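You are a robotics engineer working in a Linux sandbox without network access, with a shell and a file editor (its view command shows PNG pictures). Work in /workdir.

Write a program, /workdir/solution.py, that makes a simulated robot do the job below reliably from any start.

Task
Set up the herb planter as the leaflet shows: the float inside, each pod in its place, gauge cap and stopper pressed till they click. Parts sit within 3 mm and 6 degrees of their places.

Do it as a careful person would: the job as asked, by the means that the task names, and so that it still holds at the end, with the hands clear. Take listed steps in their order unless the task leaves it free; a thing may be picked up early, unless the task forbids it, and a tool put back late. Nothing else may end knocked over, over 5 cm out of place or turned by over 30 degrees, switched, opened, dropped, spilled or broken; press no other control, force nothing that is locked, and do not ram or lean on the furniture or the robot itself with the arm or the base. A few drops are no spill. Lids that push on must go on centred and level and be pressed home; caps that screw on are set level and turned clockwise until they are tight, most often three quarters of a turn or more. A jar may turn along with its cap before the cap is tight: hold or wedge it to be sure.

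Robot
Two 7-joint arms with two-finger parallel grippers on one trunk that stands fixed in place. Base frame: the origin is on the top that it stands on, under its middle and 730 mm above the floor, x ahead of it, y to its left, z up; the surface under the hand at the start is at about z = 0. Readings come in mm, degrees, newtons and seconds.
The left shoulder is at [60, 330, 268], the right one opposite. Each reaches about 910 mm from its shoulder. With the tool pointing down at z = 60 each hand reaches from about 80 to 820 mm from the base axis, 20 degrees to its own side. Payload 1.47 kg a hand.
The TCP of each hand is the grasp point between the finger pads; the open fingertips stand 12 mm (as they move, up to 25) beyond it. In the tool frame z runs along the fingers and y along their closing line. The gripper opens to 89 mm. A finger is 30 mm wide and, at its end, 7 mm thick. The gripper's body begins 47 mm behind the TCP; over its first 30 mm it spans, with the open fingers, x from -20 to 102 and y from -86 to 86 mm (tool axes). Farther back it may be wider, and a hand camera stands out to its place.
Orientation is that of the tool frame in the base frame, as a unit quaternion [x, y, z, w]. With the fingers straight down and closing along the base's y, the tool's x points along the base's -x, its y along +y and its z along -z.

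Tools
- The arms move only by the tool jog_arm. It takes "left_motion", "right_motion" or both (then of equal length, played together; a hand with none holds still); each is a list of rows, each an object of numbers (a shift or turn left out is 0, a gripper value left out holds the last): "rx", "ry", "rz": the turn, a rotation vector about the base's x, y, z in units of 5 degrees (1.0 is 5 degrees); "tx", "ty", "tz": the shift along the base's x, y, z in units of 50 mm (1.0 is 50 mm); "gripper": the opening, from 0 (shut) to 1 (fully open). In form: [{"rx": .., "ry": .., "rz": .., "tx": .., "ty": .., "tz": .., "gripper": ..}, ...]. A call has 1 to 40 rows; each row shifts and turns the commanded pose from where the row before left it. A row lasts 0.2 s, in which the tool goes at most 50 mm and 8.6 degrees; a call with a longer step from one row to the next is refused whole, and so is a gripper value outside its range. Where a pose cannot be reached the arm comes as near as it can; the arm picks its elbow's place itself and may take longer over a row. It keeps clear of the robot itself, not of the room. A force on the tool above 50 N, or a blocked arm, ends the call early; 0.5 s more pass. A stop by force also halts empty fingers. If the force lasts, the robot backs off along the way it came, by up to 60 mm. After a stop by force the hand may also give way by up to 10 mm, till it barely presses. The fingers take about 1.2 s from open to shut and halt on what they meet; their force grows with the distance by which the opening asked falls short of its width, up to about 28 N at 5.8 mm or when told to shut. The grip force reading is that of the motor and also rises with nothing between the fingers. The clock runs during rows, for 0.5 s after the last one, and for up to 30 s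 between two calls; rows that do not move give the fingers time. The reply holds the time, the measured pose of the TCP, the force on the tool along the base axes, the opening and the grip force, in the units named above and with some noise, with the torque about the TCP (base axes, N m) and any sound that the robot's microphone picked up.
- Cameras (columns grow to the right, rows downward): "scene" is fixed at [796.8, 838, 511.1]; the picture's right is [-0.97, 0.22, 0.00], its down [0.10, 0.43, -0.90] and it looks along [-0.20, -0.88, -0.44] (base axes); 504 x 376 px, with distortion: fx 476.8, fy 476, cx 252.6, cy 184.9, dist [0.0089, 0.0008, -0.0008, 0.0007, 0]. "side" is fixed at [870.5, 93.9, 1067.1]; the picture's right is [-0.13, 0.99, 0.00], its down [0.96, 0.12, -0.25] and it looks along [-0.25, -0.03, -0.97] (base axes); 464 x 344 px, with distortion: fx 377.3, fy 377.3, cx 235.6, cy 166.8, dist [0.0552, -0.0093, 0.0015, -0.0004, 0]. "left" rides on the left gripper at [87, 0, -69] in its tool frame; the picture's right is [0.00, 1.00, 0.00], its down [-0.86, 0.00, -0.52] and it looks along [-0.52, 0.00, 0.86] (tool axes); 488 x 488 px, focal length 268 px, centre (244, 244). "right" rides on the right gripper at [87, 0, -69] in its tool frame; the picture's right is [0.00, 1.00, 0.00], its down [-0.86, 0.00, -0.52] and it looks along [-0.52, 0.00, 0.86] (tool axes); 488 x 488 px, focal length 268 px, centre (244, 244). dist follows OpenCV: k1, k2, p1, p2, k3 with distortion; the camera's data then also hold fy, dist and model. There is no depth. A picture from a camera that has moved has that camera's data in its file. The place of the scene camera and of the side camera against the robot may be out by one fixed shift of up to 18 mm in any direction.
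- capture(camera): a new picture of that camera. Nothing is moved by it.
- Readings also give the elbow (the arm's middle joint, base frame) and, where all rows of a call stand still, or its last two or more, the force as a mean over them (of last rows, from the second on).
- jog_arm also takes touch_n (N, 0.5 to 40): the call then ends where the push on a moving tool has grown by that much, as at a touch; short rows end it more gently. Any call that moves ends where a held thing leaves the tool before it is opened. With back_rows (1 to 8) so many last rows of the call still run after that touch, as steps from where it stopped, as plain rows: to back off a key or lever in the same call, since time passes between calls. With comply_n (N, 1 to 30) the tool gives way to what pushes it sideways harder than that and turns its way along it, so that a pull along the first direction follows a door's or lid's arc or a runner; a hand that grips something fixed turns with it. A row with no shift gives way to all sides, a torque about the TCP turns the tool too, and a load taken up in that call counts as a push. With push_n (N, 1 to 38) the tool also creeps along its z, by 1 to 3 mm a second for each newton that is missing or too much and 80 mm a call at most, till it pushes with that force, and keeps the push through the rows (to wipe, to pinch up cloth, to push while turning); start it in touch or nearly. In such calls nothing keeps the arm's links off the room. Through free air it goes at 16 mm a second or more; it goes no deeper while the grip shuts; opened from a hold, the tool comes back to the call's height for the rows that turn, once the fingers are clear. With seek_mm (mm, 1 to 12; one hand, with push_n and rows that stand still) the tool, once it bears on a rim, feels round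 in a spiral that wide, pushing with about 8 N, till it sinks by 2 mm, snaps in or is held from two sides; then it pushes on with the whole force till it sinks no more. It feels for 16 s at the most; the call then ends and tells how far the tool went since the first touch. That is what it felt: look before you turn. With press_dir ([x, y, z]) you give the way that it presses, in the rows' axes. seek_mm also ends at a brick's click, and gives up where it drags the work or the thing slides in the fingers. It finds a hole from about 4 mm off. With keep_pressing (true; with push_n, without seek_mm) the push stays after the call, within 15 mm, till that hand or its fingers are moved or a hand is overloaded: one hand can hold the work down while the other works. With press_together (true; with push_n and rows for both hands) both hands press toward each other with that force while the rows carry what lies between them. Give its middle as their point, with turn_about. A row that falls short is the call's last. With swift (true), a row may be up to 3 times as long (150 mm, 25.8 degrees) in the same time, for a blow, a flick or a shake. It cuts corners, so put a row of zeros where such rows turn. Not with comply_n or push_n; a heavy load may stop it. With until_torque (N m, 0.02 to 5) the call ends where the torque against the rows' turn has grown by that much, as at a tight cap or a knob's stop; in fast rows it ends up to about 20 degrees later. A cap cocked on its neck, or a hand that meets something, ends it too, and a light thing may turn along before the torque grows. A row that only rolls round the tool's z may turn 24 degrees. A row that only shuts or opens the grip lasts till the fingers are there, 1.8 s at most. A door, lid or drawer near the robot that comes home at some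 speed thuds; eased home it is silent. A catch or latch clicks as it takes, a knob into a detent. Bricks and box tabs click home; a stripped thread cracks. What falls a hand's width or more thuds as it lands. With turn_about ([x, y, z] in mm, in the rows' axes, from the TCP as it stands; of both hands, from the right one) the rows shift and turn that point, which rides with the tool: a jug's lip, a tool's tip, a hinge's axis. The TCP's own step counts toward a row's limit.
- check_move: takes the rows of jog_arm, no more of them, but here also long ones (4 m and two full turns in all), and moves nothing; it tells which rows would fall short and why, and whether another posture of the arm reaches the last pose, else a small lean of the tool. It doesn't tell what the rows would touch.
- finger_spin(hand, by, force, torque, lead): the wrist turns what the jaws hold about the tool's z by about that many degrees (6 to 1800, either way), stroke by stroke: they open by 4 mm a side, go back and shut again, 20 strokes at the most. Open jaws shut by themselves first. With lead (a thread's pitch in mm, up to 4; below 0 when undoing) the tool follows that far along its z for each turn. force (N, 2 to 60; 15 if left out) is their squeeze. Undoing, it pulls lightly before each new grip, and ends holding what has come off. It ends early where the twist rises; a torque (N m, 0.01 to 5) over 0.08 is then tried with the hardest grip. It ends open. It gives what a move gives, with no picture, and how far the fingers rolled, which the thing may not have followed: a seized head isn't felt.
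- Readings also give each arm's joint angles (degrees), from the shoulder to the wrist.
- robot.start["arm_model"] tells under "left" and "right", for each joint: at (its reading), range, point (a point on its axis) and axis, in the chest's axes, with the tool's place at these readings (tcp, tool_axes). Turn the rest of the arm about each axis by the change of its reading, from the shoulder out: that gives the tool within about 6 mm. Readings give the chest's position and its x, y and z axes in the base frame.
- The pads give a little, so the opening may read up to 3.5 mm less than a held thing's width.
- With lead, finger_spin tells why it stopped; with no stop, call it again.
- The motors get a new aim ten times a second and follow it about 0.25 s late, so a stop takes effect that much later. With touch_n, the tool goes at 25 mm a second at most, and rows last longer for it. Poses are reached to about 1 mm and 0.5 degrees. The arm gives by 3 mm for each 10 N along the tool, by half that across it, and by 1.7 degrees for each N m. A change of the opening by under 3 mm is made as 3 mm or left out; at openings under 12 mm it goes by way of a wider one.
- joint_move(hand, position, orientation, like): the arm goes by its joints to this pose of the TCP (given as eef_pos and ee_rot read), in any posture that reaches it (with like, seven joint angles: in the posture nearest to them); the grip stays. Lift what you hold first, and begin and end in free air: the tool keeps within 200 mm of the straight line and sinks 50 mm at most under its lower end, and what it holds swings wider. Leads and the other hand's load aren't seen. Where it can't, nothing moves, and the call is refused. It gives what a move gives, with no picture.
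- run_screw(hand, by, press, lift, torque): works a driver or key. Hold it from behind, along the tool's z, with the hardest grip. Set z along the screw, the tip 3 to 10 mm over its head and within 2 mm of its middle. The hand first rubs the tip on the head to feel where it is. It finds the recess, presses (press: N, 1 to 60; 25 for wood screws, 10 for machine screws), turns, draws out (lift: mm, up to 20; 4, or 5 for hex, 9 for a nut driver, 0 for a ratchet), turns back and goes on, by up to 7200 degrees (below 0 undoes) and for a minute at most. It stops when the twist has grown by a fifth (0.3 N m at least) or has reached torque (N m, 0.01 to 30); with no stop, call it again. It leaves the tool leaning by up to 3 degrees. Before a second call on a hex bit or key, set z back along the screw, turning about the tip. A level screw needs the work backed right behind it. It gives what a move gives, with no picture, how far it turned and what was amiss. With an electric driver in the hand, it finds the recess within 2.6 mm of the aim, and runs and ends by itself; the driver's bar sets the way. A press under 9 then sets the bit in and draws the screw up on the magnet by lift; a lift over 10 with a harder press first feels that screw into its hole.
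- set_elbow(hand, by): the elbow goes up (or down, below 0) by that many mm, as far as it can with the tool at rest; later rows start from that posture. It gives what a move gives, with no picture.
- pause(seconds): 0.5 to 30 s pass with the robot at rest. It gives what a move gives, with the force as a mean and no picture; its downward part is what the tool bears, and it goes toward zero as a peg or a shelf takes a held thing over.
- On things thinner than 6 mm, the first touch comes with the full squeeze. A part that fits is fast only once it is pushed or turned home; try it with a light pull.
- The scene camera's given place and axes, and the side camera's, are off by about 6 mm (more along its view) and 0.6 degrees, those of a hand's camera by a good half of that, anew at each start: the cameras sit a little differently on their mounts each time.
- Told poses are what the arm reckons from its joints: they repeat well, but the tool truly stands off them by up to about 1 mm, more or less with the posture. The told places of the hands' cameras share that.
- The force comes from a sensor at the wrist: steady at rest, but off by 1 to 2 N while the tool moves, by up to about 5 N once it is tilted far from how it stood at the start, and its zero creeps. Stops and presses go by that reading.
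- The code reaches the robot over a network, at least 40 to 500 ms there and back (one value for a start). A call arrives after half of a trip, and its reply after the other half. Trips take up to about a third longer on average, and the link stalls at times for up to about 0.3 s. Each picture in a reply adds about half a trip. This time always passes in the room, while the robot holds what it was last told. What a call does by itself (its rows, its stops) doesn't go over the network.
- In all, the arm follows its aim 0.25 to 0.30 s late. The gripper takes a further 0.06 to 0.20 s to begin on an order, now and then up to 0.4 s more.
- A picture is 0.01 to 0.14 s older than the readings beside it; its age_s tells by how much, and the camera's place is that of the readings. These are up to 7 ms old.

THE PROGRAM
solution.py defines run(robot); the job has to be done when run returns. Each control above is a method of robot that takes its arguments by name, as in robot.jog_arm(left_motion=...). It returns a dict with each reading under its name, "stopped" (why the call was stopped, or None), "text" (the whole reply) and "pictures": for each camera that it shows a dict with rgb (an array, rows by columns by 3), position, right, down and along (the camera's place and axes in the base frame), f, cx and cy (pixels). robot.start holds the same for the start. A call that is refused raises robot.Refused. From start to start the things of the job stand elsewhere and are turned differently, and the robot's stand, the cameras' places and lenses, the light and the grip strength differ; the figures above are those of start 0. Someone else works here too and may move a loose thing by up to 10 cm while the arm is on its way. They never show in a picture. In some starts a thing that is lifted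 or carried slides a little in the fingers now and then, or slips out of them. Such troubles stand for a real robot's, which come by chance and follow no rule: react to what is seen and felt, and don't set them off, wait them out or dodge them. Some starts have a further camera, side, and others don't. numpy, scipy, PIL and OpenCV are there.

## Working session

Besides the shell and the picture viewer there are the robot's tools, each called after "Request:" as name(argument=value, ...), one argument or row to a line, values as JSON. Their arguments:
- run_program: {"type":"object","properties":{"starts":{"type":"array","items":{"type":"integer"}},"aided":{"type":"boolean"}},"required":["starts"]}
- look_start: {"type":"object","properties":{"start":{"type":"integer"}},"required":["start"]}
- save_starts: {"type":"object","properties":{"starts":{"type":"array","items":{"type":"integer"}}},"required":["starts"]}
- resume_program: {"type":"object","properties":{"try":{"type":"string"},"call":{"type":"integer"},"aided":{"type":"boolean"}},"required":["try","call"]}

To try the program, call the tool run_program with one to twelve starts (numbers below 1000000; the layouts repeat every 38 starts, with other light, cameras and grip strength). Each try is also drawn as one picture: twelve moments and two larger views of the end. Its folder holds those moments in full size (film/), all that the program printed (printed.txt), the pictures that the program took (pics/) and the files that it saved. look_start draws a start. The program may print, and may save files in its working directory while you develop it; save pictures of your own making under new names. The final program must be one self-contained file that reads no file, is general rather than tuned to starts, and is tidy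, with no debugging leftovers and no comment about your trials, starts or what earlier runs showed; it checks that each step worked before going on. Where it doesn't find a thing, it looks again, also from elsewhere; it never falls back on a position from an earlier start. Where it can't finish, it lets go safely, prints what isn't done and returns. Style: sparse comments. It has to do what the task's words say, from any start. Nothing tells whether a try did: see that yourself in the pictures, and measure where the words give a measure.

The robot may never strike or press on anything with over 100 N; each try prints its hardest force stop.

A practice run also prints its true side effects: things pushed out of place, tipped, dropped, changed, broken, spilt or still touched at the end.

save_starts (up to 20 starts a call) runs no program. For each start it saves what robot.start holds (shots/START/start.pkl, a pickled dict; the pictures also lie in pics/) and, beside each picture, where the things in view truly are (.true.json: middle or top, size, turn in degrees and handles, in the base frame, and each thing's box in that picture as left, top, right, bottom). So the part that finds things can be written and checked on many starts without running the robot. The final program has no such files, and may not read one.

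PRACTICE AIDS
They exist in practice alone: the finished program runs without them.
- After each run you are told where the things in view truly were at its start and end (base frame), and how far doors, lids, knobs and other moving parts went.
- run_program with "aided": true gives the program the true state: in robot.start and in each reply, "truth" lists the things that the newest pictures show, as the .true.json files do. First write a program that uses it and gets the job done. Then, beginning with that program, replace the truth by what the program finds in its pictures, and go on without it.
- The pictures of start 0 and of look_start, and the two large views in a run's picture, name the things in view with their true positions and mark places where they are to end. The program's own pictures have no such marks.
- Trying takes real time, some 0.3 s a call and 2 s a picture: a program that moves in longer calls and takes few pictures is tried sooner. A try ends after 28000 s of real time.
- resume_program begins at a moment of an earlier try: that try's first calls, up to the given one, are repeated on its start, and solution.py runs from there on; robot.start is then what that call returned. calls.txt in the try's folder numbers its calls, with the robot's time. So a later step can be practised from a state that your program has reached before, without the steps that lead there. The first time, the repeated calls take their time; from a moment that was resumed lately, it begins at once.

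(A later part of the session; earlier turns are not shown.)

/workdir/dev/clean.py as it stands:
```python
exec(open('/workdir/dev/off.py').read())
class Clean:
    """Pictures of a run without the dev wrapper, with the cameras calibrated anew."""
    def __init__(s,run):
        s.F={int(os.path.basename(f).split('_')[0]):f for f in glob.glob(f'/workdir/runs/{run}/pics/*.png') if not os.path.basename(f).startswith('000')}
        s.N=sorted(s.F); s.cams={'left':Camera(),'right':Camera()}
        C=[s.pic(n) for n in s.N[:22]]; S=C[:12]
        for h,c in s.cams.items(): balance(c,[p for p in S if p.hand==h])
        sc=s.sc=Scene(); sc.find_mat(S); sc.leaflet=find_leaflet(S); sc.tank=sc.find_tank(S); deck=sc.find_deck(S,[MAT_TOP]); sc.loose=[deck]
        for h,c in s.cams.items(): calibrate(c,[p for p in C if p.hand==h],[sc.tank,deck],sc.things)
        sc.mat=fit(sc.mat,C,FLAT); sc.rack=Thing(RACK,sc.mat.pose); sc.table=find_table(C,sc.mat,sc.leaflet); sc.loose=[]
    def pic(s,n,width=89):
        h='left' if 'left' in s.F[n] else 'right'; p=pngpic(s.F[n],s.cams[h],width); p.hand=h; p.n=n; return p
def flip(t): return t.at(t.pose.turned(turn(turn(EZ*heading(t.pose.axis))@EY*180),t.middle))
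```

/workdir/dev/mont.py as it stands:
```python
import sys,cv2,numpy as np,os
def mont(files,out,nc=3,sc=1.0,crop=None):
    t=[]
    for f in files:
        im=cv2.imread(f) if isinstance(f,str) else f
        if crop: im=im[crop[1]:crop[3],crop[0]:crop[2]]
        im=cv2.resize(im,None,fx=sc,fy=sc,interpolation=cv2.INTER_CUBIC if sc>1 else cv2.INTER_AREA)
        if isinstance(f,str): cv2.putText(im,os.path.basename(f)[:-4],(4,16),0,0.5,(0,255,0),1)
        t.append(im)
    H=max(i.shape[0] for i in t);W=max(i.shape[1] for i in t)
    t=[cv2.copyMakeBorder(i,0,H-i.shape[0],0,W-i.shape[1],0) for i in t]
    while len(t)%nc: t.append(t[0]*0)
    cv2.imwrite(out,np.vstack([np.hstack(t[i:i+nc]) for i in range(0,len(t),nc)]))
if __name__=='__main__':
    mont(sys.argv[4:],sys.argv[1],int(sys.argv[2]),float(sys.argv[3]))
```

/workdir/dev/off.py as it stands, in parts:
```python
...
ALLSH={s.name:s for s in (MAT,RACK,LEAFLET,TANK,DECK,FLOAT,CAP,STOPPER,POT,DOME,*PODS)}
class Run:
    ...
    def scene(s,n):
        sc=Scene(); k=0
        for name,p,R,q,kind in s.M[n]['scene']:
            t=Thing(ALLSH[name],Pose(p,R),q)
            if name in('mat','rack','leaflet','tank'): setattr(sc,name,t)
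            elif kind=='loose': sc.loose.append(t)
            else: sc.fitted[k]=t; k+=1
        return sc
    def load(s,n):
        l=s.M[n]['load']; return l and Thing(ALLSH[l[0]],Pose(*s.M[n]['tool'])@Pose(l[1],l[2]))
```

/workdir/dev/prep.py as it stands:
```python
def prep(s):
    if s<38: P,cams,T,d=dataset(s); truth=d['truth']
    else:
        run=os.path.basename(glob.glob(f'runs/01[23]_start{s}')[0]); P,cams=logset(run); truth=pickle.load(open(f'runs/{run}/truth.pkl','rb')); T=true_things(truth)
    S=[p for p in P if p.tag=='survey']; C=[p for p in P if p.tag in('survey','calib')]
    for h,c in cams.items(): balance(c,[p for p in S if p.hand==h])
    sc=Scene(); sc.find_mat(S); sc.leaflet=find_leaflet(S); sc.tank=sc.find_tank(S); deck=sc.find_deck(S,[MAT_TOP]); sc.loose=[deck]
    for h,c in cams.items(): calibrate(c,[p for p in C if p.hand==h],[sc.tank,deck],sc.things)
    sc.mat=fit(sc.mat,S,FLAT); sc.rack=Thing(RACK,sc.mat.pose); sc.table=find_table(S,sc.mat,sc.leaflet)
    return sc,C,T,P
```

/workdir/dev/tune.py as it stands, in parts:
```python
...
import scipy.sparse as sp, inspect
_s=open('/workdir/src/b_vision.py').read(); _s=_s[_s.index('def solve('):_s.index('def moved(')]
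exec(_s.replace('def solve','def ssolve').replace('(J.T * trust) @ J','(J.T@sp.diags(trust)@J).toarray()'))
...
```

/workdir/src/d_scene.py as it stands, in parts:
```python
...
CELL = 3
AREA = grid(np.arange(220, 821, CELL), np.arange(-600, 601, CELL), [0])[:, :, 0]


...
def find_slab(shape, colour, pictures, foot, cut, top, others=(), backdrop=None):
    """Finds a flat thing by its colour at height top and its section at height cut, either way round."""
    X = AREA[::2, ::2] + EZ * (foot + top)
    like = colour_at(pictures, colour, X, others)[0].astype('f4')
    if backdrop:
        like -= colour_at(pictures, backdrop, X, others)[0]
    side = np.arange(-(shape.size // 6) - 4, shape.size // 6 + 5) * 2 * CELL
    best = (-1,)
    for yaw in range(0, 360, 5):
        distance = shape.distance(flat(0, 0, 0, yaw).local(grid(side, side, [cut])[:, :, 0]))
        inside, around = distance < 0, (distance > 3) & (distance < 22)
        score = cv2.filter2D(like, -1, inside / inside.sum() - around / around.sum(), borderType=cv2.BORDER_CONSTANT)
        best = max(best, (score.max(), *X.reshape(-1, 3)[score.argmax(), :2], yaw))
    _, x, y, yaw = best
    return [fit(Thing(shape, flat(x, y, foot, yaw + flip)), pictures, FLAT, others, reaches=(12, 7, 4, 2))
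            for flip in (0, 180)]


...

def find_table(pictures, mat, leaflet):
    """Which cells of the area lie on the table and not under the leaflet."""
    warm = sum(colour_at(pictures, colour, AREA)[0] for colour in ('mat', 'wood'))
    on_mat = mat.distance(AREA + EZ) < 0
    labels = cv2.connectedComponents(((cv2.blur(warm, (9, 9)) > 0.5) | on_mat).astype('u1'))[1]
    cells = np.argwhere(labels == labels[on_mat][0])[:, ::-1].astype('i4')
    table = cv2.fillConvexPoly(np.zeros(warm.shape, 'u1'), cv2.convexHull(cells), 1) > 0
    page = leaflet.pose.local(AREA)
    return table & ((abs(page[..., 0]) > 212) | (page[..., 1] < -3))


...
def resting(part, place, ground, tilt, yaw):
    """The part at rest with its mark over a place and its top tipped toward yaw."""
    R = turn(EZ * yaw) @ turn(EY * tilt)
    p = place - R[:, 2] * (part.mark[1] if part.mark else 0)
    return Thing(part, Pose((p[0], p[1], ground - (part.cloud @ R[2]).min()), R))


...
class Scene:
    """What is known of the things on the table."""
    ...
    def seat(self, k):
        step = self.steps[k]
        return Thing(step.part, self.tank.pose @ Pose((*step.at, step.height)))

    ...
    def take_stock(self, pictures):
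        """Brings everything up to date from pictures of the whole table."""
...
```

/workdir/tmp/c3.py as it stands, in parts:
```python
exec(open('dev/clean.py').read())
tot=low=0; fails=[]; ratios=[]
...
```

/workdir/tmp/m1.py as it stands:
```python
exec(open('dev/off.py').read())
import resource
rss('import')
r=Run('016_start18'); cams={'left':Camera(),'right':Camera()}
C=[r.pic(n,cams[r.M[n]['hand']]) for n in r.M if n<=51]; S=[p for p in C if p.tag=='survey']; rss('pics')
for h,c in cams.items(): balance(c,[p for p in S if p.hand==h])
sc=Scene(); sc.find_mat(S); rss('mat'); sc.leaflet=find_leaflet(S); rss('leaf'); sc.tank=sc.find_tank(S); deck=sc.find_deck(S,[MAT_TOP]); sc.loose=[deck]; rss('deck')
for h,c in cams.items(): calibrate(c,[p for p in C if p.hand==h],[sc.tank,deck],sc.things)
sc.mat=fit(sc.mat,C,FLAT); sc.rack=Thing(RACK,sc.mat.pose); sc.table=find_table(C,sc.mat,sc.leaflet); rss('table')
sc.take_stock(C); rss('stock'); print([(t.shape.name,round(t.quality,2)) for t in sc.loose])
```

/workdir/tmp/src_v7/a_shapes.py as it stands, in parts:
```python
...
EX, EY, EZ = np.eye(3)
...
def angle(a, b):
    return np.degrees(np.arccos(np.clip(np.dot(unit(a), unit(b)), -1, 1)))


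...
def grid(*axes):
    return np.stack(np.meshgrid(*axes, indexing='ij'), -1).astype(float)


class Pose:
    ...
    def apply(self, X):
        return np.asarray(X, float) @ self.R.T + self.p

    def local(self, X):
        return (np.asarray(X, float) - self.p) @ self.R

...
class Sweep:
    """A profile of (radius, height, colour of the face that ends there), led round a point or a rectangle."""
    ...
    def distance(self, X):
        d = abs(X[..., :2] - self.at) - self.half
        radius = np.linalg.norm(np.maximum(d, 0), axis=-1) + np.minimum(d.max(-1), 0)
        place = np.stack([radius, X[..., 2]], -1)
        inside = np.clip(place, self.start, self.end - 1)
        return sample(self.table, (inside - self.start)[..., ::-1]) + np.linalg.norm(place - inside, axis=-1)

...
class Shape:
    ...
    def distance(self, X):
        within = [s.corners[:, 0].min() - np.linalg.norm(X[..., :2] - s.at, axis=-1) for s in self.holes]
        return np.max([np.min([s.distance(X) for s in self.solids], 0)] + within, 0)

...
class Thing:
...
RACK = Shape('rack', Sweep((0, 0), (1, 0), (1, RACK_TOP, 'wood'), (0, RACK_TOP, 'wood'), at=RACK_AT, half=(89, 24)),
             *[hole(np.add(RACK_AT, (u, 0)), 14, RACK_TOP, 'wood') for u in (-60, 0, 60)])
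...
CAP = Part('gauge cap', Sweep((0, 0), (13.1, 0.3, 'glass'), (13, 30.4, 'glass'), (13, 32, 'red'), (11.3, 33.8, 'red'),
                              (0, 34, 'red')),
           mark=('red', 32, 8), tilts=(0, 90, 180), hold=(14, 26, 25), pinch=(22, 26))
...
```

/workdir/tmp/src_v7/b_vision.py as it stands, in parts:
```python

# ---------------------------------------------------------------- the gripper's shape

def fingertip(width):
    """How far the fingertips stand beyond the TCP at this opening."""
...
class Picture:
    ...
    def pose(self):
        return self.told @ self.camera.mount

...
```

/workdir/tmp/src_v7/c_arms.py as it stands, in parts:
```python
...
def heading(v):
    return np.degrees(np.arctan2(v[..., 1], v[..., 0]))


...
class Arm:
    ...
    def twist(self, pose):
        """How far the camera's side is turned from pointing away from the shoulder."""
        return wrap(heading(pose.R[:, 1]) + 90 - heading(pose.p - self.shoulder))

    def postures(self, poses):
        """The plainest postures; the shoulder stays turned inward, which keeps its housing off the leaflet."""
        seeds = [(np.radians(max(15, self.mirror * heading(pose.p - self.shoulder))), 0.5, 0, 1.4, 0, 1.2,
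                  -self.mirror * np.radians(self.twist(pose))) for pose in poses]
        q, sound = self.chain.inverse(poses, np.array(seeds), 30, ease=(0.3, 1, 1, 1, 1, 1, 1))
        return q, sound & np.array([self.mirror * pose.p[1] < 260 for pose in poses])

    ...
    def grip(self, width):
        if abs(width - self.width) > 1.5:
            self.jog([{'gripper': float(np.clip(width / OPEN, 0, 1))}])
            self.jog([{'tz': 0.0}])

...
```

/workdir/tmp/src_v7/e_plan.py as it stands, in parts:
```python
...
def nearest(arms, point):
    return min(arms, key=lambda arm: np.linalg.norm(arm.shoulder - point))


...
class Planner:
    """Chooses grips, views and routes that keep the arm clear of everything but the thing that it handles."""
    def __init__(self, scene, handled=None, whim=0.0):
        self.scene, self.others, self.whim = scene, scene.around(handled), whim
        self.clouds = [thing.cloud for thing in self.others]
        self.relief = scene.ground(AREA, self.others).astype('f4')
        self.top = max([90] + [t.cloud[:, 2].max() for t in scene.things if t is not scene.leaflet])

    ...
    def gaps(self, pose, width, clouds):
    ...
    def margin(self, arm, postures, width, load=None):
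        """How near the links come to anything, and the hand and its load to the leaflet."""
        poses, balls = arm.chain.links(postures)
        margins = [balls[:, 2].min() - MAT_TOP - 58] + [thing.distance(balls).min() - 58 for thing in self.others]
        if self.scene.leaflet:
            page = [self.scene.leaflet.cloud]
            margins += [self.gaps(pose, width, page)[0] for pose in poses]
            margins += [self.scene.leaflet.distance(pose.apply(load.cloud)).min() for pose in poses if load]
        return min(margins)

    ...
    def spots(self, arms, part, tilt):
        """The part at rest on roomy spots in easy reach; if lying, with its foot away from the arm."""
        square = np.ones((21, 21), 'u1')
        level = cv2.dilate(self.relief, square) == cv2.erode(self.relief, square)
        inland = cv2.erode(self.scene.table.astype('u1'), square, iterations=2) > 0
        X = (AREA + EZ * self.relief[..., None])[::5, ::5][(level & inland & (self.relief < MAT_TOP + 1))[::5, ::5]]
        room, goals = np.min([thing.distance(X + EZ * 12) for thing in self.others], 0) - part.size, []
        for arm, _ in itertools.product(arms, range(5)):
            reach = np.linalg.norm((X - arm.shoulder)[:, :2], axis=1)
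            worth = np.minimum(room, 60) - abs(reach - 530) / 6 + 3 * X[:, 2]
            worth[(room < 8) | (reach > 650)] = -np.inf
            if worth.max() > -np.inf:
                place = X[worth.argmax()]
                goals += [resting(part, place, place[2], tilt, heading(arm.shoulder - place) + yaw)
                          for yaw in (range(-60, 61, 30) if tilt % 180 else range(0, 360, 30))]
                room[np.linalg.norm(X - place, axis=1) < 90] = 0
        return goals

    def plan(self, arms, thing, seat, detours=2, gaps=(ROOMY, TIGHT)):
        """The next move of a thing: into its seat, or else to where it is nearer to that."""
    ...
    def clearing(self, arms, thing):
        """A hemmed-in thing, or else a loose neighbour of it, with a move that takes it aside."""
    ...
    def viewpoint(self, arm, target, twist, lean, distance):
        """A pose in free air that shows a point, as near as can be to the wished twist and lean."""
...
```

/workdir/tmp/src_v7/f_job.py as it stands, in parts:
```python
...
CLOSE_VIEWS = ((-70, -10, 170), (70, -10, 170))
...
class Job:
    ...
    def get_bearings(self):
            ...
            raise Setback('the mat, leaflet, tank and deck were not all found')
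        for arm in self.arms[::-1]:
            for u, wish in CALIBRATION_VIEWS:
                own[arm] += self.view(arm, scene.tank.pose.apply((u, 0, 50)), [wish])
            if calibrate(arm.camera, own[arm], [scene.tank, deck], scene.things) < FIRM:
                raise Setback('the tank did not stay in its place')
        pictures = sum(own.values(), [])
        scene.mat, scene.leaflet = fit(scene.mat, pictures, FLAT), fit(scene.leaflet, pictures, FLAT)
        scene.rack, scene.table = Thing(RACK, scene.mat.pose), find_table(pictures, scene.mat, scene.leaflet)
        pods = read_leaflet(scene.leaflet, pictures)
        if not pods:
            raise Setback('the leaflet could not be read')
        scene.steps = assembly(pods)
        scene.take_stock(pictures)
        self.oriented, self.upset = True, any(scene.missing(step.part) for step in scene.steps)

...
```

```bash
cd /workdir && ls runs/028_start613 runs/028_start613/film; cat dev/off.py; cat tmp/p2.py | head -50; cat dev/drop.py
```

```text
runs/028_start613:
calls.txt
film
film.png
pics
printed.txt
solution.py

runs/028_start613/film:
00_0s.png
01_25s.png
02_50s.png
03_71s.png
04_132s.png
05_168s.png
06_214s.png
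07_268s.png
08_335s.png
09_396s.png
10_503s.png
11_602s.png
import sys,pickle,json,glob,time,os
sys.path.insert(0,'/workdir/dev')
for f in sorted(glob.glob('/workdir/src/[a-z]_*.py')): exec(compile(open(f).read(),f,'exec'))
from mont import mont
np.set_printoptions(precision=2,suppress=True,linewidth=170)
NOM=Pose([87,0,-69],np.array([[0,1,0],[-.8557,0,-.5175],[-.5175,0,.8557]]).T)
def mk(d,cam,width=None):
    told=Pose(d['position'],Rotation.from_matrix(np.array([d['right'],d['down'],d['along']]).T).as_matrix())
    p=Picture(d,cam,d.get('tool') or told@NOM.inverse,d['width'] if width is None else width); p.rgb=d['rgb']; p.tag=d.get('tag'); p.hand=d.get('hand'); return p
def pngpic(f,cam,width=89):
    d=json.load(open(f[:-4]+'.json')); d['rgb']=cv2.imread(f)[...,::-1].copy(); return mk(d,cam,width)
SH={'float':FLOAT,'deck':DECK,'net pot':POT,'purple':PODS[0],'yellow':PODS[1],'orange':PODS[2],'dome':DOME,'gauge':CAP,'stopper':STOPPER,'tank':TANK,'mat':MAT}
def true_things(truth):
    o=[]
    for t in truth:
        for k,s in SH.items():
            if k in t['name']:
                th=Thing(s,flat(*t['centre'][:2],t['foot_top_z'][0],t['yaw'])); th.t=t; o.append(th)
    return o
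def dataset(s,run='007'):
    d=pickle.load(open(glob.glob(f'/workdir/runs/{run}_start{s}/data.pkl')[0],'rb')); cams={'left':Camera(),'right':Camera()}
    return [mk(p,cams[p['hand']]) for p in d['pics']],cams,true_things(d['truth']),d
def draw(thing,pic,others=(),size=300,pad=1.25,gam=.7,more=()):
    c=pic.project(thing.middle); r=thing.shape.size*pic.f/pic.pose.local(thing.middle)[2]*pad; k=size/2/r
    M=np.array([[k,0,size/2-k*c[0]],[0,k,size/2-k*c[1]]])
    im=cv2.warpAffine(pic.rgb[...,::-1],M,(size,size),flags=cv2.INTER_CUBIC); im=(255*(im/255)**gam).astype('u1')
    for th in (thing,*more):
        o=Outline(th,pic,others)
        for uv,cr in zip(o.uv,o.crease):
            q=(uv*k+M[:,2])*16; cv2.circle(im,(int(q[0]),int(q[1])),14,(255,255,0) if cr else (0,255,0),-1,cv2.LINE_AA,4)
    cv2.putText(im,'%s %.2f'%(thing.shape.name,thing.quality),(2,12),0,.45,(0,0,255),1)
    return im
def logset(run,cams=None):
    L=pickle.load(open(f'/workdir/runs/{run}/log.pkl','rb')); cams=cams or {'left':Camera(),'right':Camera()}; P=[]
    for d in L:
        d=dict(d); d['tool']=Pose(*d['tool']); p=mk(d,cams[d['hand']]); p.truth=d.get('truth'); P.append(p)
    return P,cams
ALLSH={s.name:s for s in (MAT,RACK,LEAFLET,TANK,DECK,FLOAT,CAP,STOPPER,POT,DOME,*PODS)}
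class Run:
    def __init__(s,run):
        s.dir=glob.glob(f'/workdir/runs/*{run}')[-1] if not os.path.isdir(f'/workdir/runs/{run}') else f'/workdir/runs/{run}'
        s.M={m['n']:m for m in pickle.load(open(s.dir+'/meta.pkl','rb'))}; s.cams={}
        F=sorted((f for f in glob.glob(s.dir+'/pics/*.png') if not os.path.basename(f).startswith('000')),key=lambda f:int(os.path.basename(f).split('_')[0])); s.F=dict(zip(s.M,F))
    def pic(s,n,cam=None):
        m=s.M[n]; f=s.F[n][:-4]; d=json.load(open(f+'.json')); d['rgb']=cv2.imread(f+'.png')[...,::-1].copy(); d.update(tool=Pose(*m['tool']),width=m['width'],tag=m['tag'],hand=m['hand'])
        if cam is None:
            l=[x for x in s.M.values() if x['hand']==m['hand']][-1]; cam=s.cams.get(m['hand'])
            if cam is None: cam=s.cams[m['hand']]=Camera(); cam.mount=Pose(*l['mount']); cam.cast=l['cast']
        p=mk(d,cam); p.n=n; p.truth=m['truth']; return p
    def scene(s,n):
        sc=Scene(); k=0
        for name,p,R,q,kind in s.M[n]['scene']:
            t=Thing(ALLSH[name],Pose(p,R),q)
            if name in('mat','rack','leaflet','tank'): setattr(sc,name,t)
            elif kind=='loose': sc.loose.append(t)
            else: sc.fitted[k]=t; k+=1
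        return sc
    def load(s,n):
        l=s.M[n]['load']; return l and Thing(ALLSH[l[0]],Pose(*s.M[n]['tool'])@Pose(l[1],l[2]))
__name__='x'; exec(open('tmp/p1.py').read())
for s in map(int,sys.argv[1:]):
    rd=pickle.load(open(f'shots/{s}/start.pkl','rb')); arms=[Arm(None,rd,h) for h in ('left','right')]; t0=time.time(); out=[]
    for yaw in range(0,360,45):
        sc=true_scene(s)
        for k in (0,1): sc.loose.remove([t for t in sc.loose if t.shape is sc.steps[k].part][0]); sc.fitted[k]=sc.seat(k)
        th=[t for t in sc.loose if t.shape is CAP][0]; c=th.middle
        R=turn(EZ*yaw)@turn(EY*90); th.pose=Pose(c-R@th.shape.middle,R); o=''
        for _ in range(7):
            t=th; tr=Planner(sc,th).plan(arms,th,sc.seat(2))
            if not tr: t,tr=Planner(sc).clearing(arms,th); o+='FAIL' if not tr else 'aside' if t is th else 'clear'
            if not tr: break
            o+=tr.arm.side[0]+'%.0f'%angle(tr.grip.pose.axis,-EZ)+('' if tr.final else '>')
            if tr.final: break
            t.pose=tr.goal.pose
        out.append(o)
    print(s,' '.join(out),'%.0fs'%(time.time()-t0),flush=True)


# ================= practice only: lets go of loads on the way, to exercise recovery
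_carry = Job.carry; _dropped = set(); _rng = {}
def _c2(self, transfer):
    place = transfer.place
    arm, grip = self.holding; k = len(self.scene.fitted)
    rng = _rng.setdefault(0, np.random.default_rng(int(abs(self.scene.tank.pose.p[1]) * 1000) + SEED))
    if k not in _dropped and rng.random() < DROP_P:
        _dropped.add(k); stops = self.planner().carry(arm, arm.joints, arm.pose, place, grip)
        if stops:
            rows = arm.rows(stops, 0.7); n = int(rng.uniform(0.15, 1) * len(rows))
            for i in range(0, n, 40): arm.jog(rows[i:min(n, i + 40)])
            _say('TESTDROP', grip.load.shape.name, 'at', grip.load.at(arm.pose @ grip.load.pose).middle)
            arm.grip(grip.width + 12); arm.call('pause', seconds=1.5); arm.move(arm.pose.shifted(EZ * 40)); arm.grip(0)
            raise Setback('test drop')
    return _carry(self, transfer)
Job.carry = _c2
```

View /workdir/runs/028_start613/film/11_602s.png

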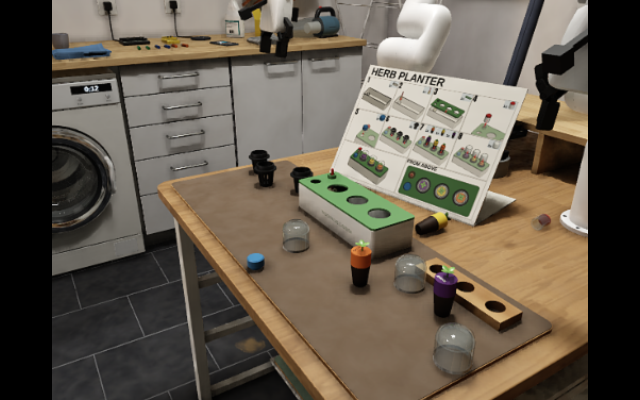

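```bash
cd /workdir && cat tmp/p1.py; grep -n "left the tool" -r runs/028_start613/calls.txt | head; sed -n 150,175p runs/028_start613/calls.txt | cut -c1-220
```

```text
exec(open('dev/off.py').read())
TT=pickle.load(open('tmp/T.pkl','rb')); np.random.seed(1)
def true_scene(s):
    sc=Scene(); T=true_things(TT[s])
    for t in T:
        if t.shape is MAT: sc.mat=t
        elif t.shape is TANK: sc.tank=t
    for yaw in (90,270):
        sc.mat.pose=flat(*sc.mat.pose.p[:2],0,yaw)
        if sc.mat.pose.apply((*RACK_AT,0))[1]>0: break
    sc.rack=Thing(RACK,sc.mat.pose); lt=([t for t in TT[s] if 'leaflet' in t['name']]+[dict(centre=(220,0),yaw=90)])[0]
    sc.leaflet=Thing(LEAFLET,flat(*lt['centre'][:2],0,lt['yaw'])@Pose((0,-92,2),turn(EX*62)))
    m=sc.mat.pose.local(AREA); pg=sc.leaflet.pose.local(AREA); sc.table=(abs(m[...,0])<460)&(m[...,1]>-190)&((abs(pg[...,0])>212)|(pg[...,1]<-3))
    for t in T:
        if t.shape in (MAT,TANK): continue
        c=np.array(t.t['centre'])
        if t.shape is CAP or t.t['tilt']>45:
            R=turn(EZ*np.random.uniform(0,360))@turn(EY*t.shape.tilts[1]); t.pose=Pose(c-R@t.shape.middle,R); t.pose=t.pose.shifted(-EZ*sc.air_under(t,[]))
        elif t.t['tilt']>5:
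            g=sc.ground(t.cloud,[]); t.pose=sc.tipped(t,heading((g.mean()-g)@(t.cloud-t.middle)),15,[]).pose
        sc.loose.append(t)
    return sc
if __name__=='__main__':
  for s in map(int,sys.argv[1:]):
    rd=pickle.load(open(f'shots/{s}/start.pkl','rb')); arms=[Arm(None,rd,h) for h in ('left','right')]; sc=true_scene(s); out=[]; t0=time.time()
    for k,st in enumerate(sc.steps):
        c=[t for t in sc.loose if t.shape is st.part]
        if not c: out.append('NONE'); continue
        th=c[0]; o=''
        for _ in range(5):
            pl=Planner(sc,th); tr=pl.plan(arms,th,sc.seat(k))
            if not tr: o+='FAIL%s'%th.middle.round(); break
            lean=angle(tr.grip.pose.axis,-EZ); g=pl.gaps(tr.grip.pose,tr.grip.opening,pl.clouds).min()
            o+=tr.arm.side[0]+('%.0f'%lean if lean>1 else '')+('(g%.0f)'%g if g<8 else '')+('' if tr.final else '>')
            if tr.final: break
            th.pose=tr.goal.pose
        sc.loose.remove(th); sc.fitted[k]=sc.seat(k); out.append(o)
    print(s,' '.join(out),'%.0fs'%(time.time()-t0),flush=True)
150 274.2 s jog_arm
151 274.3 s capture
152 275.7 s jog_arm
153 278.1 s jog_arm
154 279.6 s jog_arm
155 280.4 s jog_arm
156 280.5 s capture
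157 282.3 s jog_arm
158 289.6 s jog_arm
159 291.4 s pause
160 292.9 s jog_arm
161 293.7 s jog_arm
162 295.4 s jog_arm
163 297.1 s jog_arm
164 297.9 s jog_arm
165 299.5 s joint_move
166 299.6 s capture
167 301.0 s joint_move
168 301.1 s capture
169 303.5 s joint_move
170 303.6 s capture
171 306.2 s joint_move
172 306.2 s capture
173 308.5 s joint_move
174 308.6 s capture
175 310.1 s joint_move
```

```bash
cd /workdir && python - <<'E'
import re
p='src/d_scene.py'; s=open(p).read()
s=s.replace("AREA = grid(np.arange(220, 821, CELL), np.arange(-600, 601, CELL), [0])[:, :, 0]\n",
"AREA = grid(np.arange(70, 821, CELL), np.arange(-600, 601, CELL), [0])[:, :, 0]\nAHEAD = AREA[:, 0, 0] >= 220\n")
s=s.replace("X = AREA[::2, ::2] + EZ * (foot + top)","X = AREA[AHEAD][::2, ::2] + EZ * (foot + top)")
s=s.replace('''def find_table(pictures, mat, leaflet):
    """Which cells of the area lie on the table and not under the leaflet."""''','''def find_table(pictures, mat, leaflet, shoulders):
    """Which cells of the area lie on the table, and under neither the leaflet nor an arm's column."""''')
s=s.replace('''    page = leaflet.pose.local(AREA)
    return table &''','''    for shoulder in shoulders:
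        table &= np.linalg.norm((AREA - shoulder)[..., :2], axis=-1) > 75
    page = leaflet.pose.local(AREA)
    return table &''')
open(p,'w').write(s)
p='src/e_plan.py'; s=open(p).read()
s=s.replace("inland = cv2.erode(self.scene.table.astype('u1'), square, iterations=2) > 0","inland = (cv2.erode(self.scene.table.astype('u1'), square, iterations=2) > 0) & AHEAD[:, None]")
open(p,'w').write(s)
p='src/f_job.py'; s=open(p).read()
s=s.replace("        scene.rack, scene.table = Thing(RACK, scene.mat.pose), find_table(pictures, scene.mat, scene.leaflet)\n",
"        scene.rack = Thing(RACK, scene.mat.pose)\n        scene.table = find_table(pictures, scene.mat, scene.leaflet, [arm.shoulder for arm in self.arms])\n")
open(p,'w').write(s)
p='dev/clean.py'; s=open(p).read()
s=s.replace("find_table(C,sc.mat,sc.leaflet)","find_table(C,sc.mat,sc.leaflet,SHO)").replace("class Clean:","SHO=[np.array([60,330,268.]),np.array([60,-330,268.])]\nclass Clean:")
open(p,'w').write(s)
E
grep -n "find_table" -r tmp/*.py dev/*.py | cut -c1-200; cat tmp/d1.py
cat > tmp/n1.py <<'E'
exec(open('dev/clean.py').read())
c=Clean('028_start613'); sc=c.sc
print(c.N)
P=[c.pic(n) for n in c.N[-12:]]
sc.fitted={0:sc.seat(0),1:sc.seat(1)}
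t0=time.time(); sc.take_stock(P); print(time.time()-t0)
for t in sc.loose: print(t.shape.name,t.middle,'%.0f %.2f'%(t.tilt,t.quality),heading(t.pose.axis).round())
cv2.imwrite('tmp/n1.png',sc.table.astype('u1')*255)
pickle.dump([(t.shape.name,t.pose.p,t.pose.R,t.quality) for t in sc.things+[sc.mat]]+[sc.table],open('tmp/n1.pkl','wb'))
E
python tmp/n1.py
```

```text
tmp/d1.py:14:    sc.mat=fit(sc.mat,S,FLAT); sc.rack=Thing(RACK,sc.mat.pose); sc.table=find_table(S,sc.mat,sc.leaflet); t4=time.time()
tmp/d2.py:9:sc.mat=fit(sc.mat,S,FLAT); sc.rack=Thing(RACK,sc.mat.pose); sc.table=find_table(S,sc.mat,sc.leaflet); t4=time.time()
tmp/k1.py:4:    N=ns[12*j:12*j+12]; P=[r.pic(n) for n in N]; sc=r.scene(ns[12]); sc.table=find_table(P,sc.mat,sc.leaflet); t0=time.time(); sc.take_stock(P)
tmp/m1.py:10:sc.mat=fit(sc.mat,C,FLAT); sc.rack=Thing(RACK,sc.mat.pose); sc.table=find_table(C,sc.mat,sc.leaflet); rss('table')
tmp/q3.py:7:    N=ns[12*j:12*j+12]; P=[r.pic(n) for n in N]; sc=r.scene(N[-1]); sc.table=find_table(P,sc.mat,sc.leaflet); sc.loose=[t for t in sc.loose if t.shape is not POT]
dev/clean.py:12:        sc.mat=fit(sc.mat,C,FLAT); sc.rack=Thing(RACK,sc.mat.pose); sc.table=find_table(C,sc.mat,sc.leaflet,SHO); sc.loose=[]
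dev/prep.py:9:    sc.mat=fit(sc.mat,S,FLAT); sc.rack=Thing(RACK,sc.mat.pose); sc.table=find_table(S,sc.mat,sc.leaflet)
exec(open('dev/off.py').read())
def err(t,T):
    g=min([x for x in T if x.shape is t.shape],key=lambda x:np.linalg.norm(np.array(x.t['centre'])-t.middle))
    return g,t.middle-np.array(g.t['centre'])
I=[]
for s in map(int,sys.argv[1:]):
    if s<38: P,cams,T,d=dataset(s); truth=d['truth']
    else:
        run=os.path.basename(glob.glob(f'runs/01[23]_start{s}')[0]); P,cams=logset(run); truth=pickle.load(open(f'runs/{run}/truth.pkl','rb')); T=true_things(truth)
    S=[p for p in P if p.tag=='survey']; C=[p for p in P if p.tag in('survey','calib')]; t0=time.time()
    for h,c in cams.items(): balance(c,[p for p in S if p.hand==h])
    sc=Scene(); sc.find_mat(S); sc.leaflet=find_leaflet(S); sc.tank=sc.find_tank(S); deck=sc.find_deck(S,[MAT_TOP]); sc.loose=[deck]
    for h,c in cams.items(): calibrate(c,[p for p in C if p.hand==h],[sc.tank,deck],sc.things)
    sc.mat=fit(sc.mat,S,FLAT); sc.rack=Thing(RACK,sc.mat.pose); sc.table=find_table(S,sc.mat,sc.leaflet); t4=time.time()
    I.append(cv2.cvtColor(sc.table.astype('u1')*200,cv2.COLOR_GRAY2BGR))
    sc.take_stock(C); out=[]
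    for part in (DECK,STOPPER,*PODS,FLOAT,POT,CAP,DOME):
        got=[t for t in sc.loose if t.shape is part]
        out.append('%s[%s]'%(part.name[:4],' '.join('%.2f'%t.quality+('' if np.linalg.norm(err(t,T)[1][:2 if part is DECK else 3])<2.5 and abs(t.tilt-err(t,T)[0].t['tilt'])<4 else '!%s t%.0f/%.0f'%(err(t,T)[1].round(),t.tilt,err(t,T)[0].t['tilt'])) for t in got)+' MISSING'*(sc.missing(part))))
    print(s,'tank %.2f'%fit(sc.tank,C,FLAT,sc.around(sc.tank)).quality,*out,'%.0fs'%(time.time()-t4))
mont(I,'tmp/a%s.png'%sys.argv[1],5)
[9, 11, 13, 16, 18, 20, 24, 26, 29, 31, 33, 36, 39, 41, 43, 46, 48, 52, 55, 57, 59, 62, 65, 67, 73, 79, 83, 85, 96, 98, 100, 103, 108, 114, 118, 120, 133, 135, 137, 140, 142, 144, 150, 155, 159, 170, 172, 178, 183, 195, 197, 199, 201, 203, 205, 211, 213, 215, 217, 219, 221, 225, 227, 229, 231, 233, 235, 238, 240, 243, 245, 247, 249, 252, 254, 257, 259, 261, 263, 266, 268, 270, 272, 274, 277, 280, 282, 284, 286, 288, 290, 294, 296, 298, 300, 302, 304, 307, 310, 312, 314, 316, 318, 321, 323, 325, 327, 329, 331, 335, 337, 339, 341, 343, 345, 348, 350, 352, 354, 356, 358, 362, 364, 366, 368, 370, 372, 375, 377, 379, 381, 383, 385, 389, 391, 393, 395, 397, 399, 402, 404, 406, 408, 410, 412, 416, 418, 420, 422, 424, 426, 429, 431, 433, 435, 437, 439]
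34.612462282180786
stopper [729.53 119.88  18.49] 0 0.50 -177.0
basil pod [543.12 386.36  46.99] 0 0.56 -58.0
mint pod [356.61 169.82  15.91] 84 0.50 179.0
thyme pod [603.21 257.39  46.99] 0 0.51 -44.0
net pot [ 526.73 -295.17   35.49] 0 0.59 155.0
net pot [ 494.81 -128.77   35.49] 0 0.58 -173.0
net pot [ 550.2  -210.01   35.49] 0 0.50 -171.0
gauge cap [157.65 277.59  12.65] 90 0.38 -172.0
dome [603.18 467.79  33.49] 0 0.73 -88.0
dome [633.33  93.37  33.49] 0 0.66 -9.0
dome [536.1  303.01  33.49] 0 0.62 160.0
```

```bash
cd /workdir && sed -i 's/find_table(S,sc.mat,sc.leaflet)/find_table(S,sc.mat,sc.leaflet,SHO)/; s/find_table(C,sc.mat,sc.leaflet)/find_table(C,sc.mat,sc.leaflet,SHO)/' tmp/d1.py tmp/d2.py dev/prep.py tmp/m1.py && echo "SHO=[np.array([60,330,268.]),np.array([60,-330,268.])]" >> dev/off.py && ls shots | tr '\n' ' ' && cat > tmp/n2.py <<'E'
exec(open('dev/off.py').read())
D=pickle.load(open('tmp/n1.pkl','rb')); rd=pickle.load(open('shots/5/start.pkl','rb')); arms=[Arm(None,rd,h) for h in ('left','right')]
def scene():
    sc=Scene(); sc.table=D[-1]; k=0
    for name,p,R,q in D[:-1]:
        t=Thing(ALLSH[name],Pose(p,R),q)
        if name in('mat','rack','leaflet','tank'): setattr(sc,name,t)
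        elif name in ('float','deck'): sc.fitted[k]=t; k+=1
        else: sc.loose.append(t)
    return sc
def attempt(x,y,yaw,part=CAP,k=2):
    sc=scene(); th=[t for t in sc.loose if t.shape is part][0]; th.pose=resting(part,np.array([x,y,0.]),0,part.tilts[1],yaw).pose; o=''
    a=nearest(arms,th.middle); V=[Planner(sc).viewpoint(a,th.middle,*w) for w in CLOSE_VIEWS]
    o+='v['+' '.join('-' if v is None else '%.0f/%.0f'%(a.twist(v),angle(v.axis,-EZ)) for v in V)+']'
    for _ in range(5):
        t=th; tr=Planner(sc,th).plan(arms,th,sc.seat(k))
        if not tr: t,tr=Planner(sc).clearing(arms,th); o+='FAIL' if not tr else 'aside' if t is th else 'clear'
        if not tr: break
        o+=tr.arm.side[0]+'%.0f'%angle(tr.grip.pose.axis,-EZ)+('' if tr.final else '>')
        if tr.final: break
        t.pose=tr.goal.pose
    return o
if __name__=='__main__':
    print(arms[0].shoulder, np.degrees(arms[0].chain.range).round().tolist(), scene().leaflet.pose.p, heading(scene().leaflet.pose.R[:,0]))
    for x,y in ((158,277),(200,300),(150,400),(110,250),(200,450),(100,480)):
        print(x,y,*[attempt(x,y,yaw) for yaw in (-172,-90,8,45)],flush=True)
E
time python tmp/n2.py
```

```text
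0 1 10 11 12 13 14 15 16 17 18 19 2 20 21 22 23 24 25 26 27 28 29 3 30 31 32 33 34 35 36 37 4 5 6 7 8 9 [ 59.9 330.1 268.2] [[-175.0, 175.0], [-116.0, 118.0], [-175.0, 175.0], [-3.0, 181.0], [-175.0, 175.0], [-95.0, 178.0], [-175.0, 175.0]] [317.06   0.15   2.  ] 102.89528328573213
158 277 v[37/10 -37/10]asidel31>l0>l45>l17 v[105/30 -109/20]asidel32>l0>l45>l17 v[121/30 -108/30]l31>l59>l0 v[119/30 -104/30]l45>l17
200 300 v[76/10 -56/10]l20>l59>l0 v[56/10 -56/10]asidel19>l0>l45>l17 v[37/10 -37/10]asidel32>l0>l59>l0 v[37/10 -37/10]l45>l17
150 400 v[75/10 -55/10]asidel30>l0>l45>l17 v[55/10 -55/10]asidel31>l17>l59>l0 v[36/10 -36/10]asidel30>l20>l52>l17 v[36/10 -18/10]asidel32>l52>l17
110 250 v[121/30 -107/30]r20>r59>r0 v[130/20 -117/30]FAIL v[128/20 -113/30]l45>l17 v[126/20 -108/30]FAIL
200 450 v[77/10 -57/10]l8>l45>l17 v[77/10 -57/10]l8>l45>l17 v[76/10 -57/10]l59>l17 v[76/10 -57/10]l20>l45>l17
100 480 v[84/0 -56/10]l20>l59>l0 v[91/10 -57/10]l20>l59>l0 v[92/10 -56/10]l20>l52>l17 v[93/10 -56/10]l20>l45>l17
real	2m48.093s
user	2m45.514s
sys	0m3.032s
```

```bash
cd /workdir && ls shots/5/pics shots/8/pics && python - <<'E'
import sys; sys.path.insert(0,'dev')
import cv2,glob,numpy as np
from mont import mont
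I=[]
for s in (0,3,5,8,11,16,20,25,30):
    f=glob.glob(f'shots/{s}/pics/*scene*.png')[0]; im=cv2.resize(cv2.imread(f),(504,376)); cv2.putText(im,str(s),(5,20),0,.7,(0,0,255),2); I.append(im)
mont(I,'tmp/n3.png',3)
E
```

```text
shots/5/pics:
000_left.json
000_left.png
000_left.true.json
000_right.json
000_right.png
000_right.true.json
000_scene.json
000_scene.png
000_scene.true.json
000_side.json
000_side.png
000_side.true.json

shots/8/pics:
000_left.json
000_left.png
000_left.true.json
000_right.json
000_right.png
000_right.true.json
000_scene.json
000_scene.png
000_scene.true.json
000_side.json
000_side.png
000_side.true.json
```

View /workdir/tmp/n3.png

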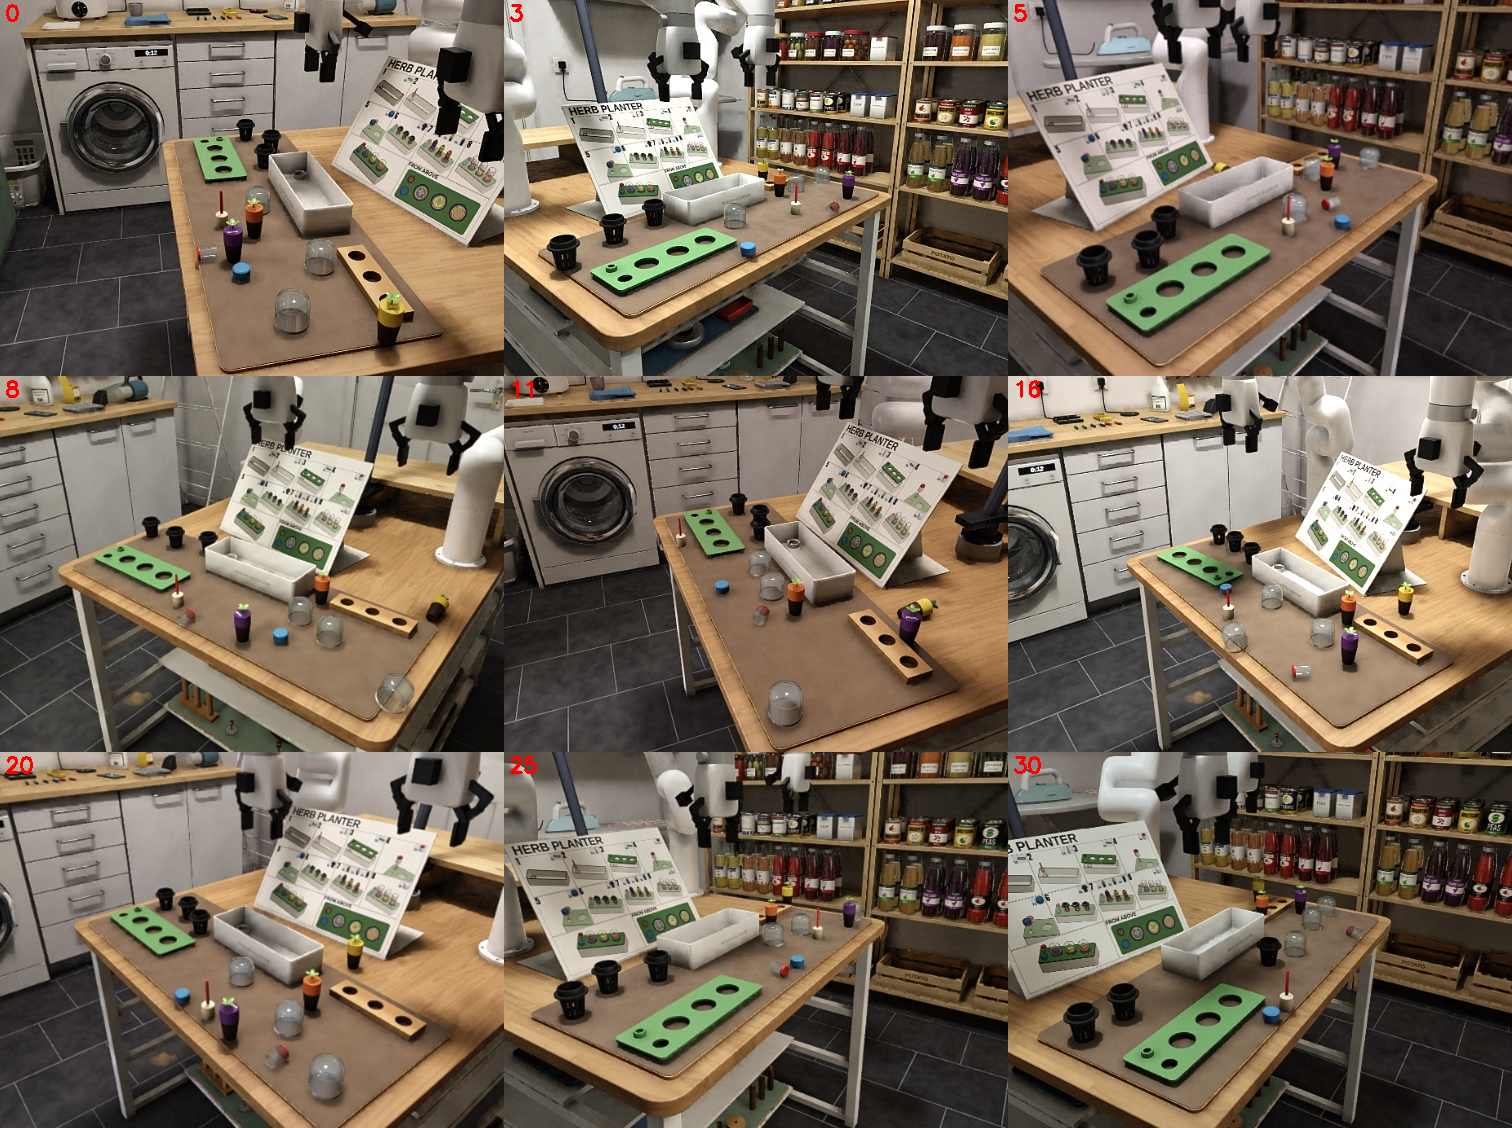

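```bash
cd /workdir && cp tmp/src_v7/d_scene.py tmp/src_v7/e_plan.py tmp/src_v7/f_job.py src/ && sed -i 's/,sc.leaflet,SHO)/,sc.leaflet)/' tmp/d1.py tmp/d2.py dev/prep.py tmp/m1.py dev/clean.py && python - <<'E'
def sub(p,*pairs):
    s=open(p).read()
    for a,b in pairs:
        assert s.count(a)==1,(p,a,s.count(a)); s=s.replace(a,b)
    open(p,'w').write(s)
sub('src/b_vision.py',
("# ---------------------------------------------------------------- the gripper's shape\n\n",
'''# ---------------------------------------------------------------- the robot's shape

COLUMNS = Thing(Shape('columns', *[Sweep((0, 0), (66, 0), (66, 10), (50, 10), (50, 260), (0, 260), at=(60, y))
                                   for y in (330, -330)]), Pose())


'''))
sub('src/d_scene.py',
("AREA = grid(np.arange(220, 821, CELL), np.arange(-600, 601, CELL), [0])[:, :, 0]\n",
 "AREA = grid(np.arange(100, 821, CELL), np.arange(-600, 601, CELL), [0])[:, :, 0]\nAHEAD = AREA[:, 0, 0] >= 220\n"),
("X = AREA[::2, ::2] + EZ * (foot + top)","X = AREA[AHEAD][::2, ::2] + EZ * (foot + top)"),
('"""Which cells of the area lie on the table and not under the leaflet."""','"""Which cells of the area lie on the table, and under neither the leaflet nor the robot."""'),
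("return table & ((abs(page[..., 0]) > 212) | (page[..., 1] < -3))","return table & ((abs(page[..., 0]) > 212) | (page[..., 1] < -3)) & (COLUMNS.distance(AREA + EZ) > 8)"))
sub('src/e_plan.py',
("inland = cv2.erode(self.scene.table.astype('u1'), square, iterations=2) > 0","inland = (cv2.erode(self.scene.table.astype('u1'), square, iterations=2) > 0) & AHEAD[:, None]"),
("self.clouds = [thing.cloud for thing in self.others]","self.clouds = [thing.cloud for thing in (*self.others, COLUMNS)]"),
('"""How near the links come to anything, and the hand and its load to the leaflet."""','"""How near the links come to anything, and the hand and its load to what is tall."""'),
('''            page = [self.scene.leaflet.cloud]
            margins += [self.gaps(pose, width, page)[0] for pose in poses]
''','''            tall = [self.scene.leaflet.cloud, COLUMNS.cloud]
            margins += [self.gaps(pose, width, tall).min() for pose in poses]
'''))
sub('src/c_arms.py',
("        return q, sound & np.array([self.mirror * pose.p[1] < 260 for pose in poses])",
'''        return q, sound & np.array([self.mirror * pose.p[1] < 260 and pose.apply(-EZ * 200)[0] > self.shoulder[0]
                                    for pose in poses])'''))
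E
python tmp/n1.py | tail -12; time python tmp/n2.py
```

```text
33.756160497665405
stopper [729.53 119.88  18.49] 0 0.50 -177.0
basil pod [543.12 386.36  46.99] 0 0.56 -58.0
mint pod [356.61 169.82  15.91] 84 0.50 179.0
thyme pod [603.21 257.39  46.99] 0 0.51 -44.0
net pot [ 526.73 -295.17   35.49] 0 0.59 155.0
net pot [ 494.81 -128.77   35.49] 0 0.58 -173.0
net pot [ 550.2  -210.01   35.49] 0 0.50 -171.0
gauge cap [157.65 277.59  12.65] 90 0.38 -172.0
dome [603.18 467.79  33.49] 0 0.73 -88.0
dome [633.33  93.37  33.49] 0 0.66 -9.0
dome [536.1  303.01  33.49] 0 0.62 160.0
[ 59.9 330.1 268.2] [[-175.0, 175.0], [-116.0, 118.0], [-175.0, 175.0], [-3.0, 181.0], [-175.0, 175.0], [-95.0, 178.0], [-175.0, 175.0]] [317.06   0.15   2.  ] 102.89528328573213
158 277 v[37/10 -37/10]asidel31>l0>l45>l17 v[-125/20 -125/20]asidel32>l0>l45>l17 v[-126/20 -126/20]l38>l59>l0 v[-119/30 -119/30]l45>l17
200 300 v[76/10 -56/10]l20>l59>l0 v[56/10 -56/10]asidel19>l0>l45>l17 v[37/10 -37/10]asidel32>l0>l59>l0 v[37/10 -37/10]l45>l17
150 400 v[55/10 -55/10]asidel30>l0>l45>l17 v[55/10 -55/10]asidel31>l17>l59>l0 v[36/10 -36/10]asidel30>l20>l52>l17 v[18/10 -0/10]asidel32>l52>l17
110 250 v[-125/20 -125/20]asidel38>l45>r0>r45>r0 v[-139/30 -139/30]FAIL v[-137/30 -137/30]FAIL v[- -]FAIL
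200 450 v[77/10 -57/10]l8>l45>l17 v[77/10 -57/10]l8>l45>l17 v[76/10 -57/10]l59>l17 v[76/10 -57/10]l20>l45>l17
100 480 v[84/0 -56/10]l20>l59>l0 v[91/10 -57/10]l20>l59>l0 v[101/20 -56/10]l20>l52>l17 v[102/20 -56/10]l20>l45>l17
real	2m22.657s
user	2m20.147s
sys	0m2.449s
```

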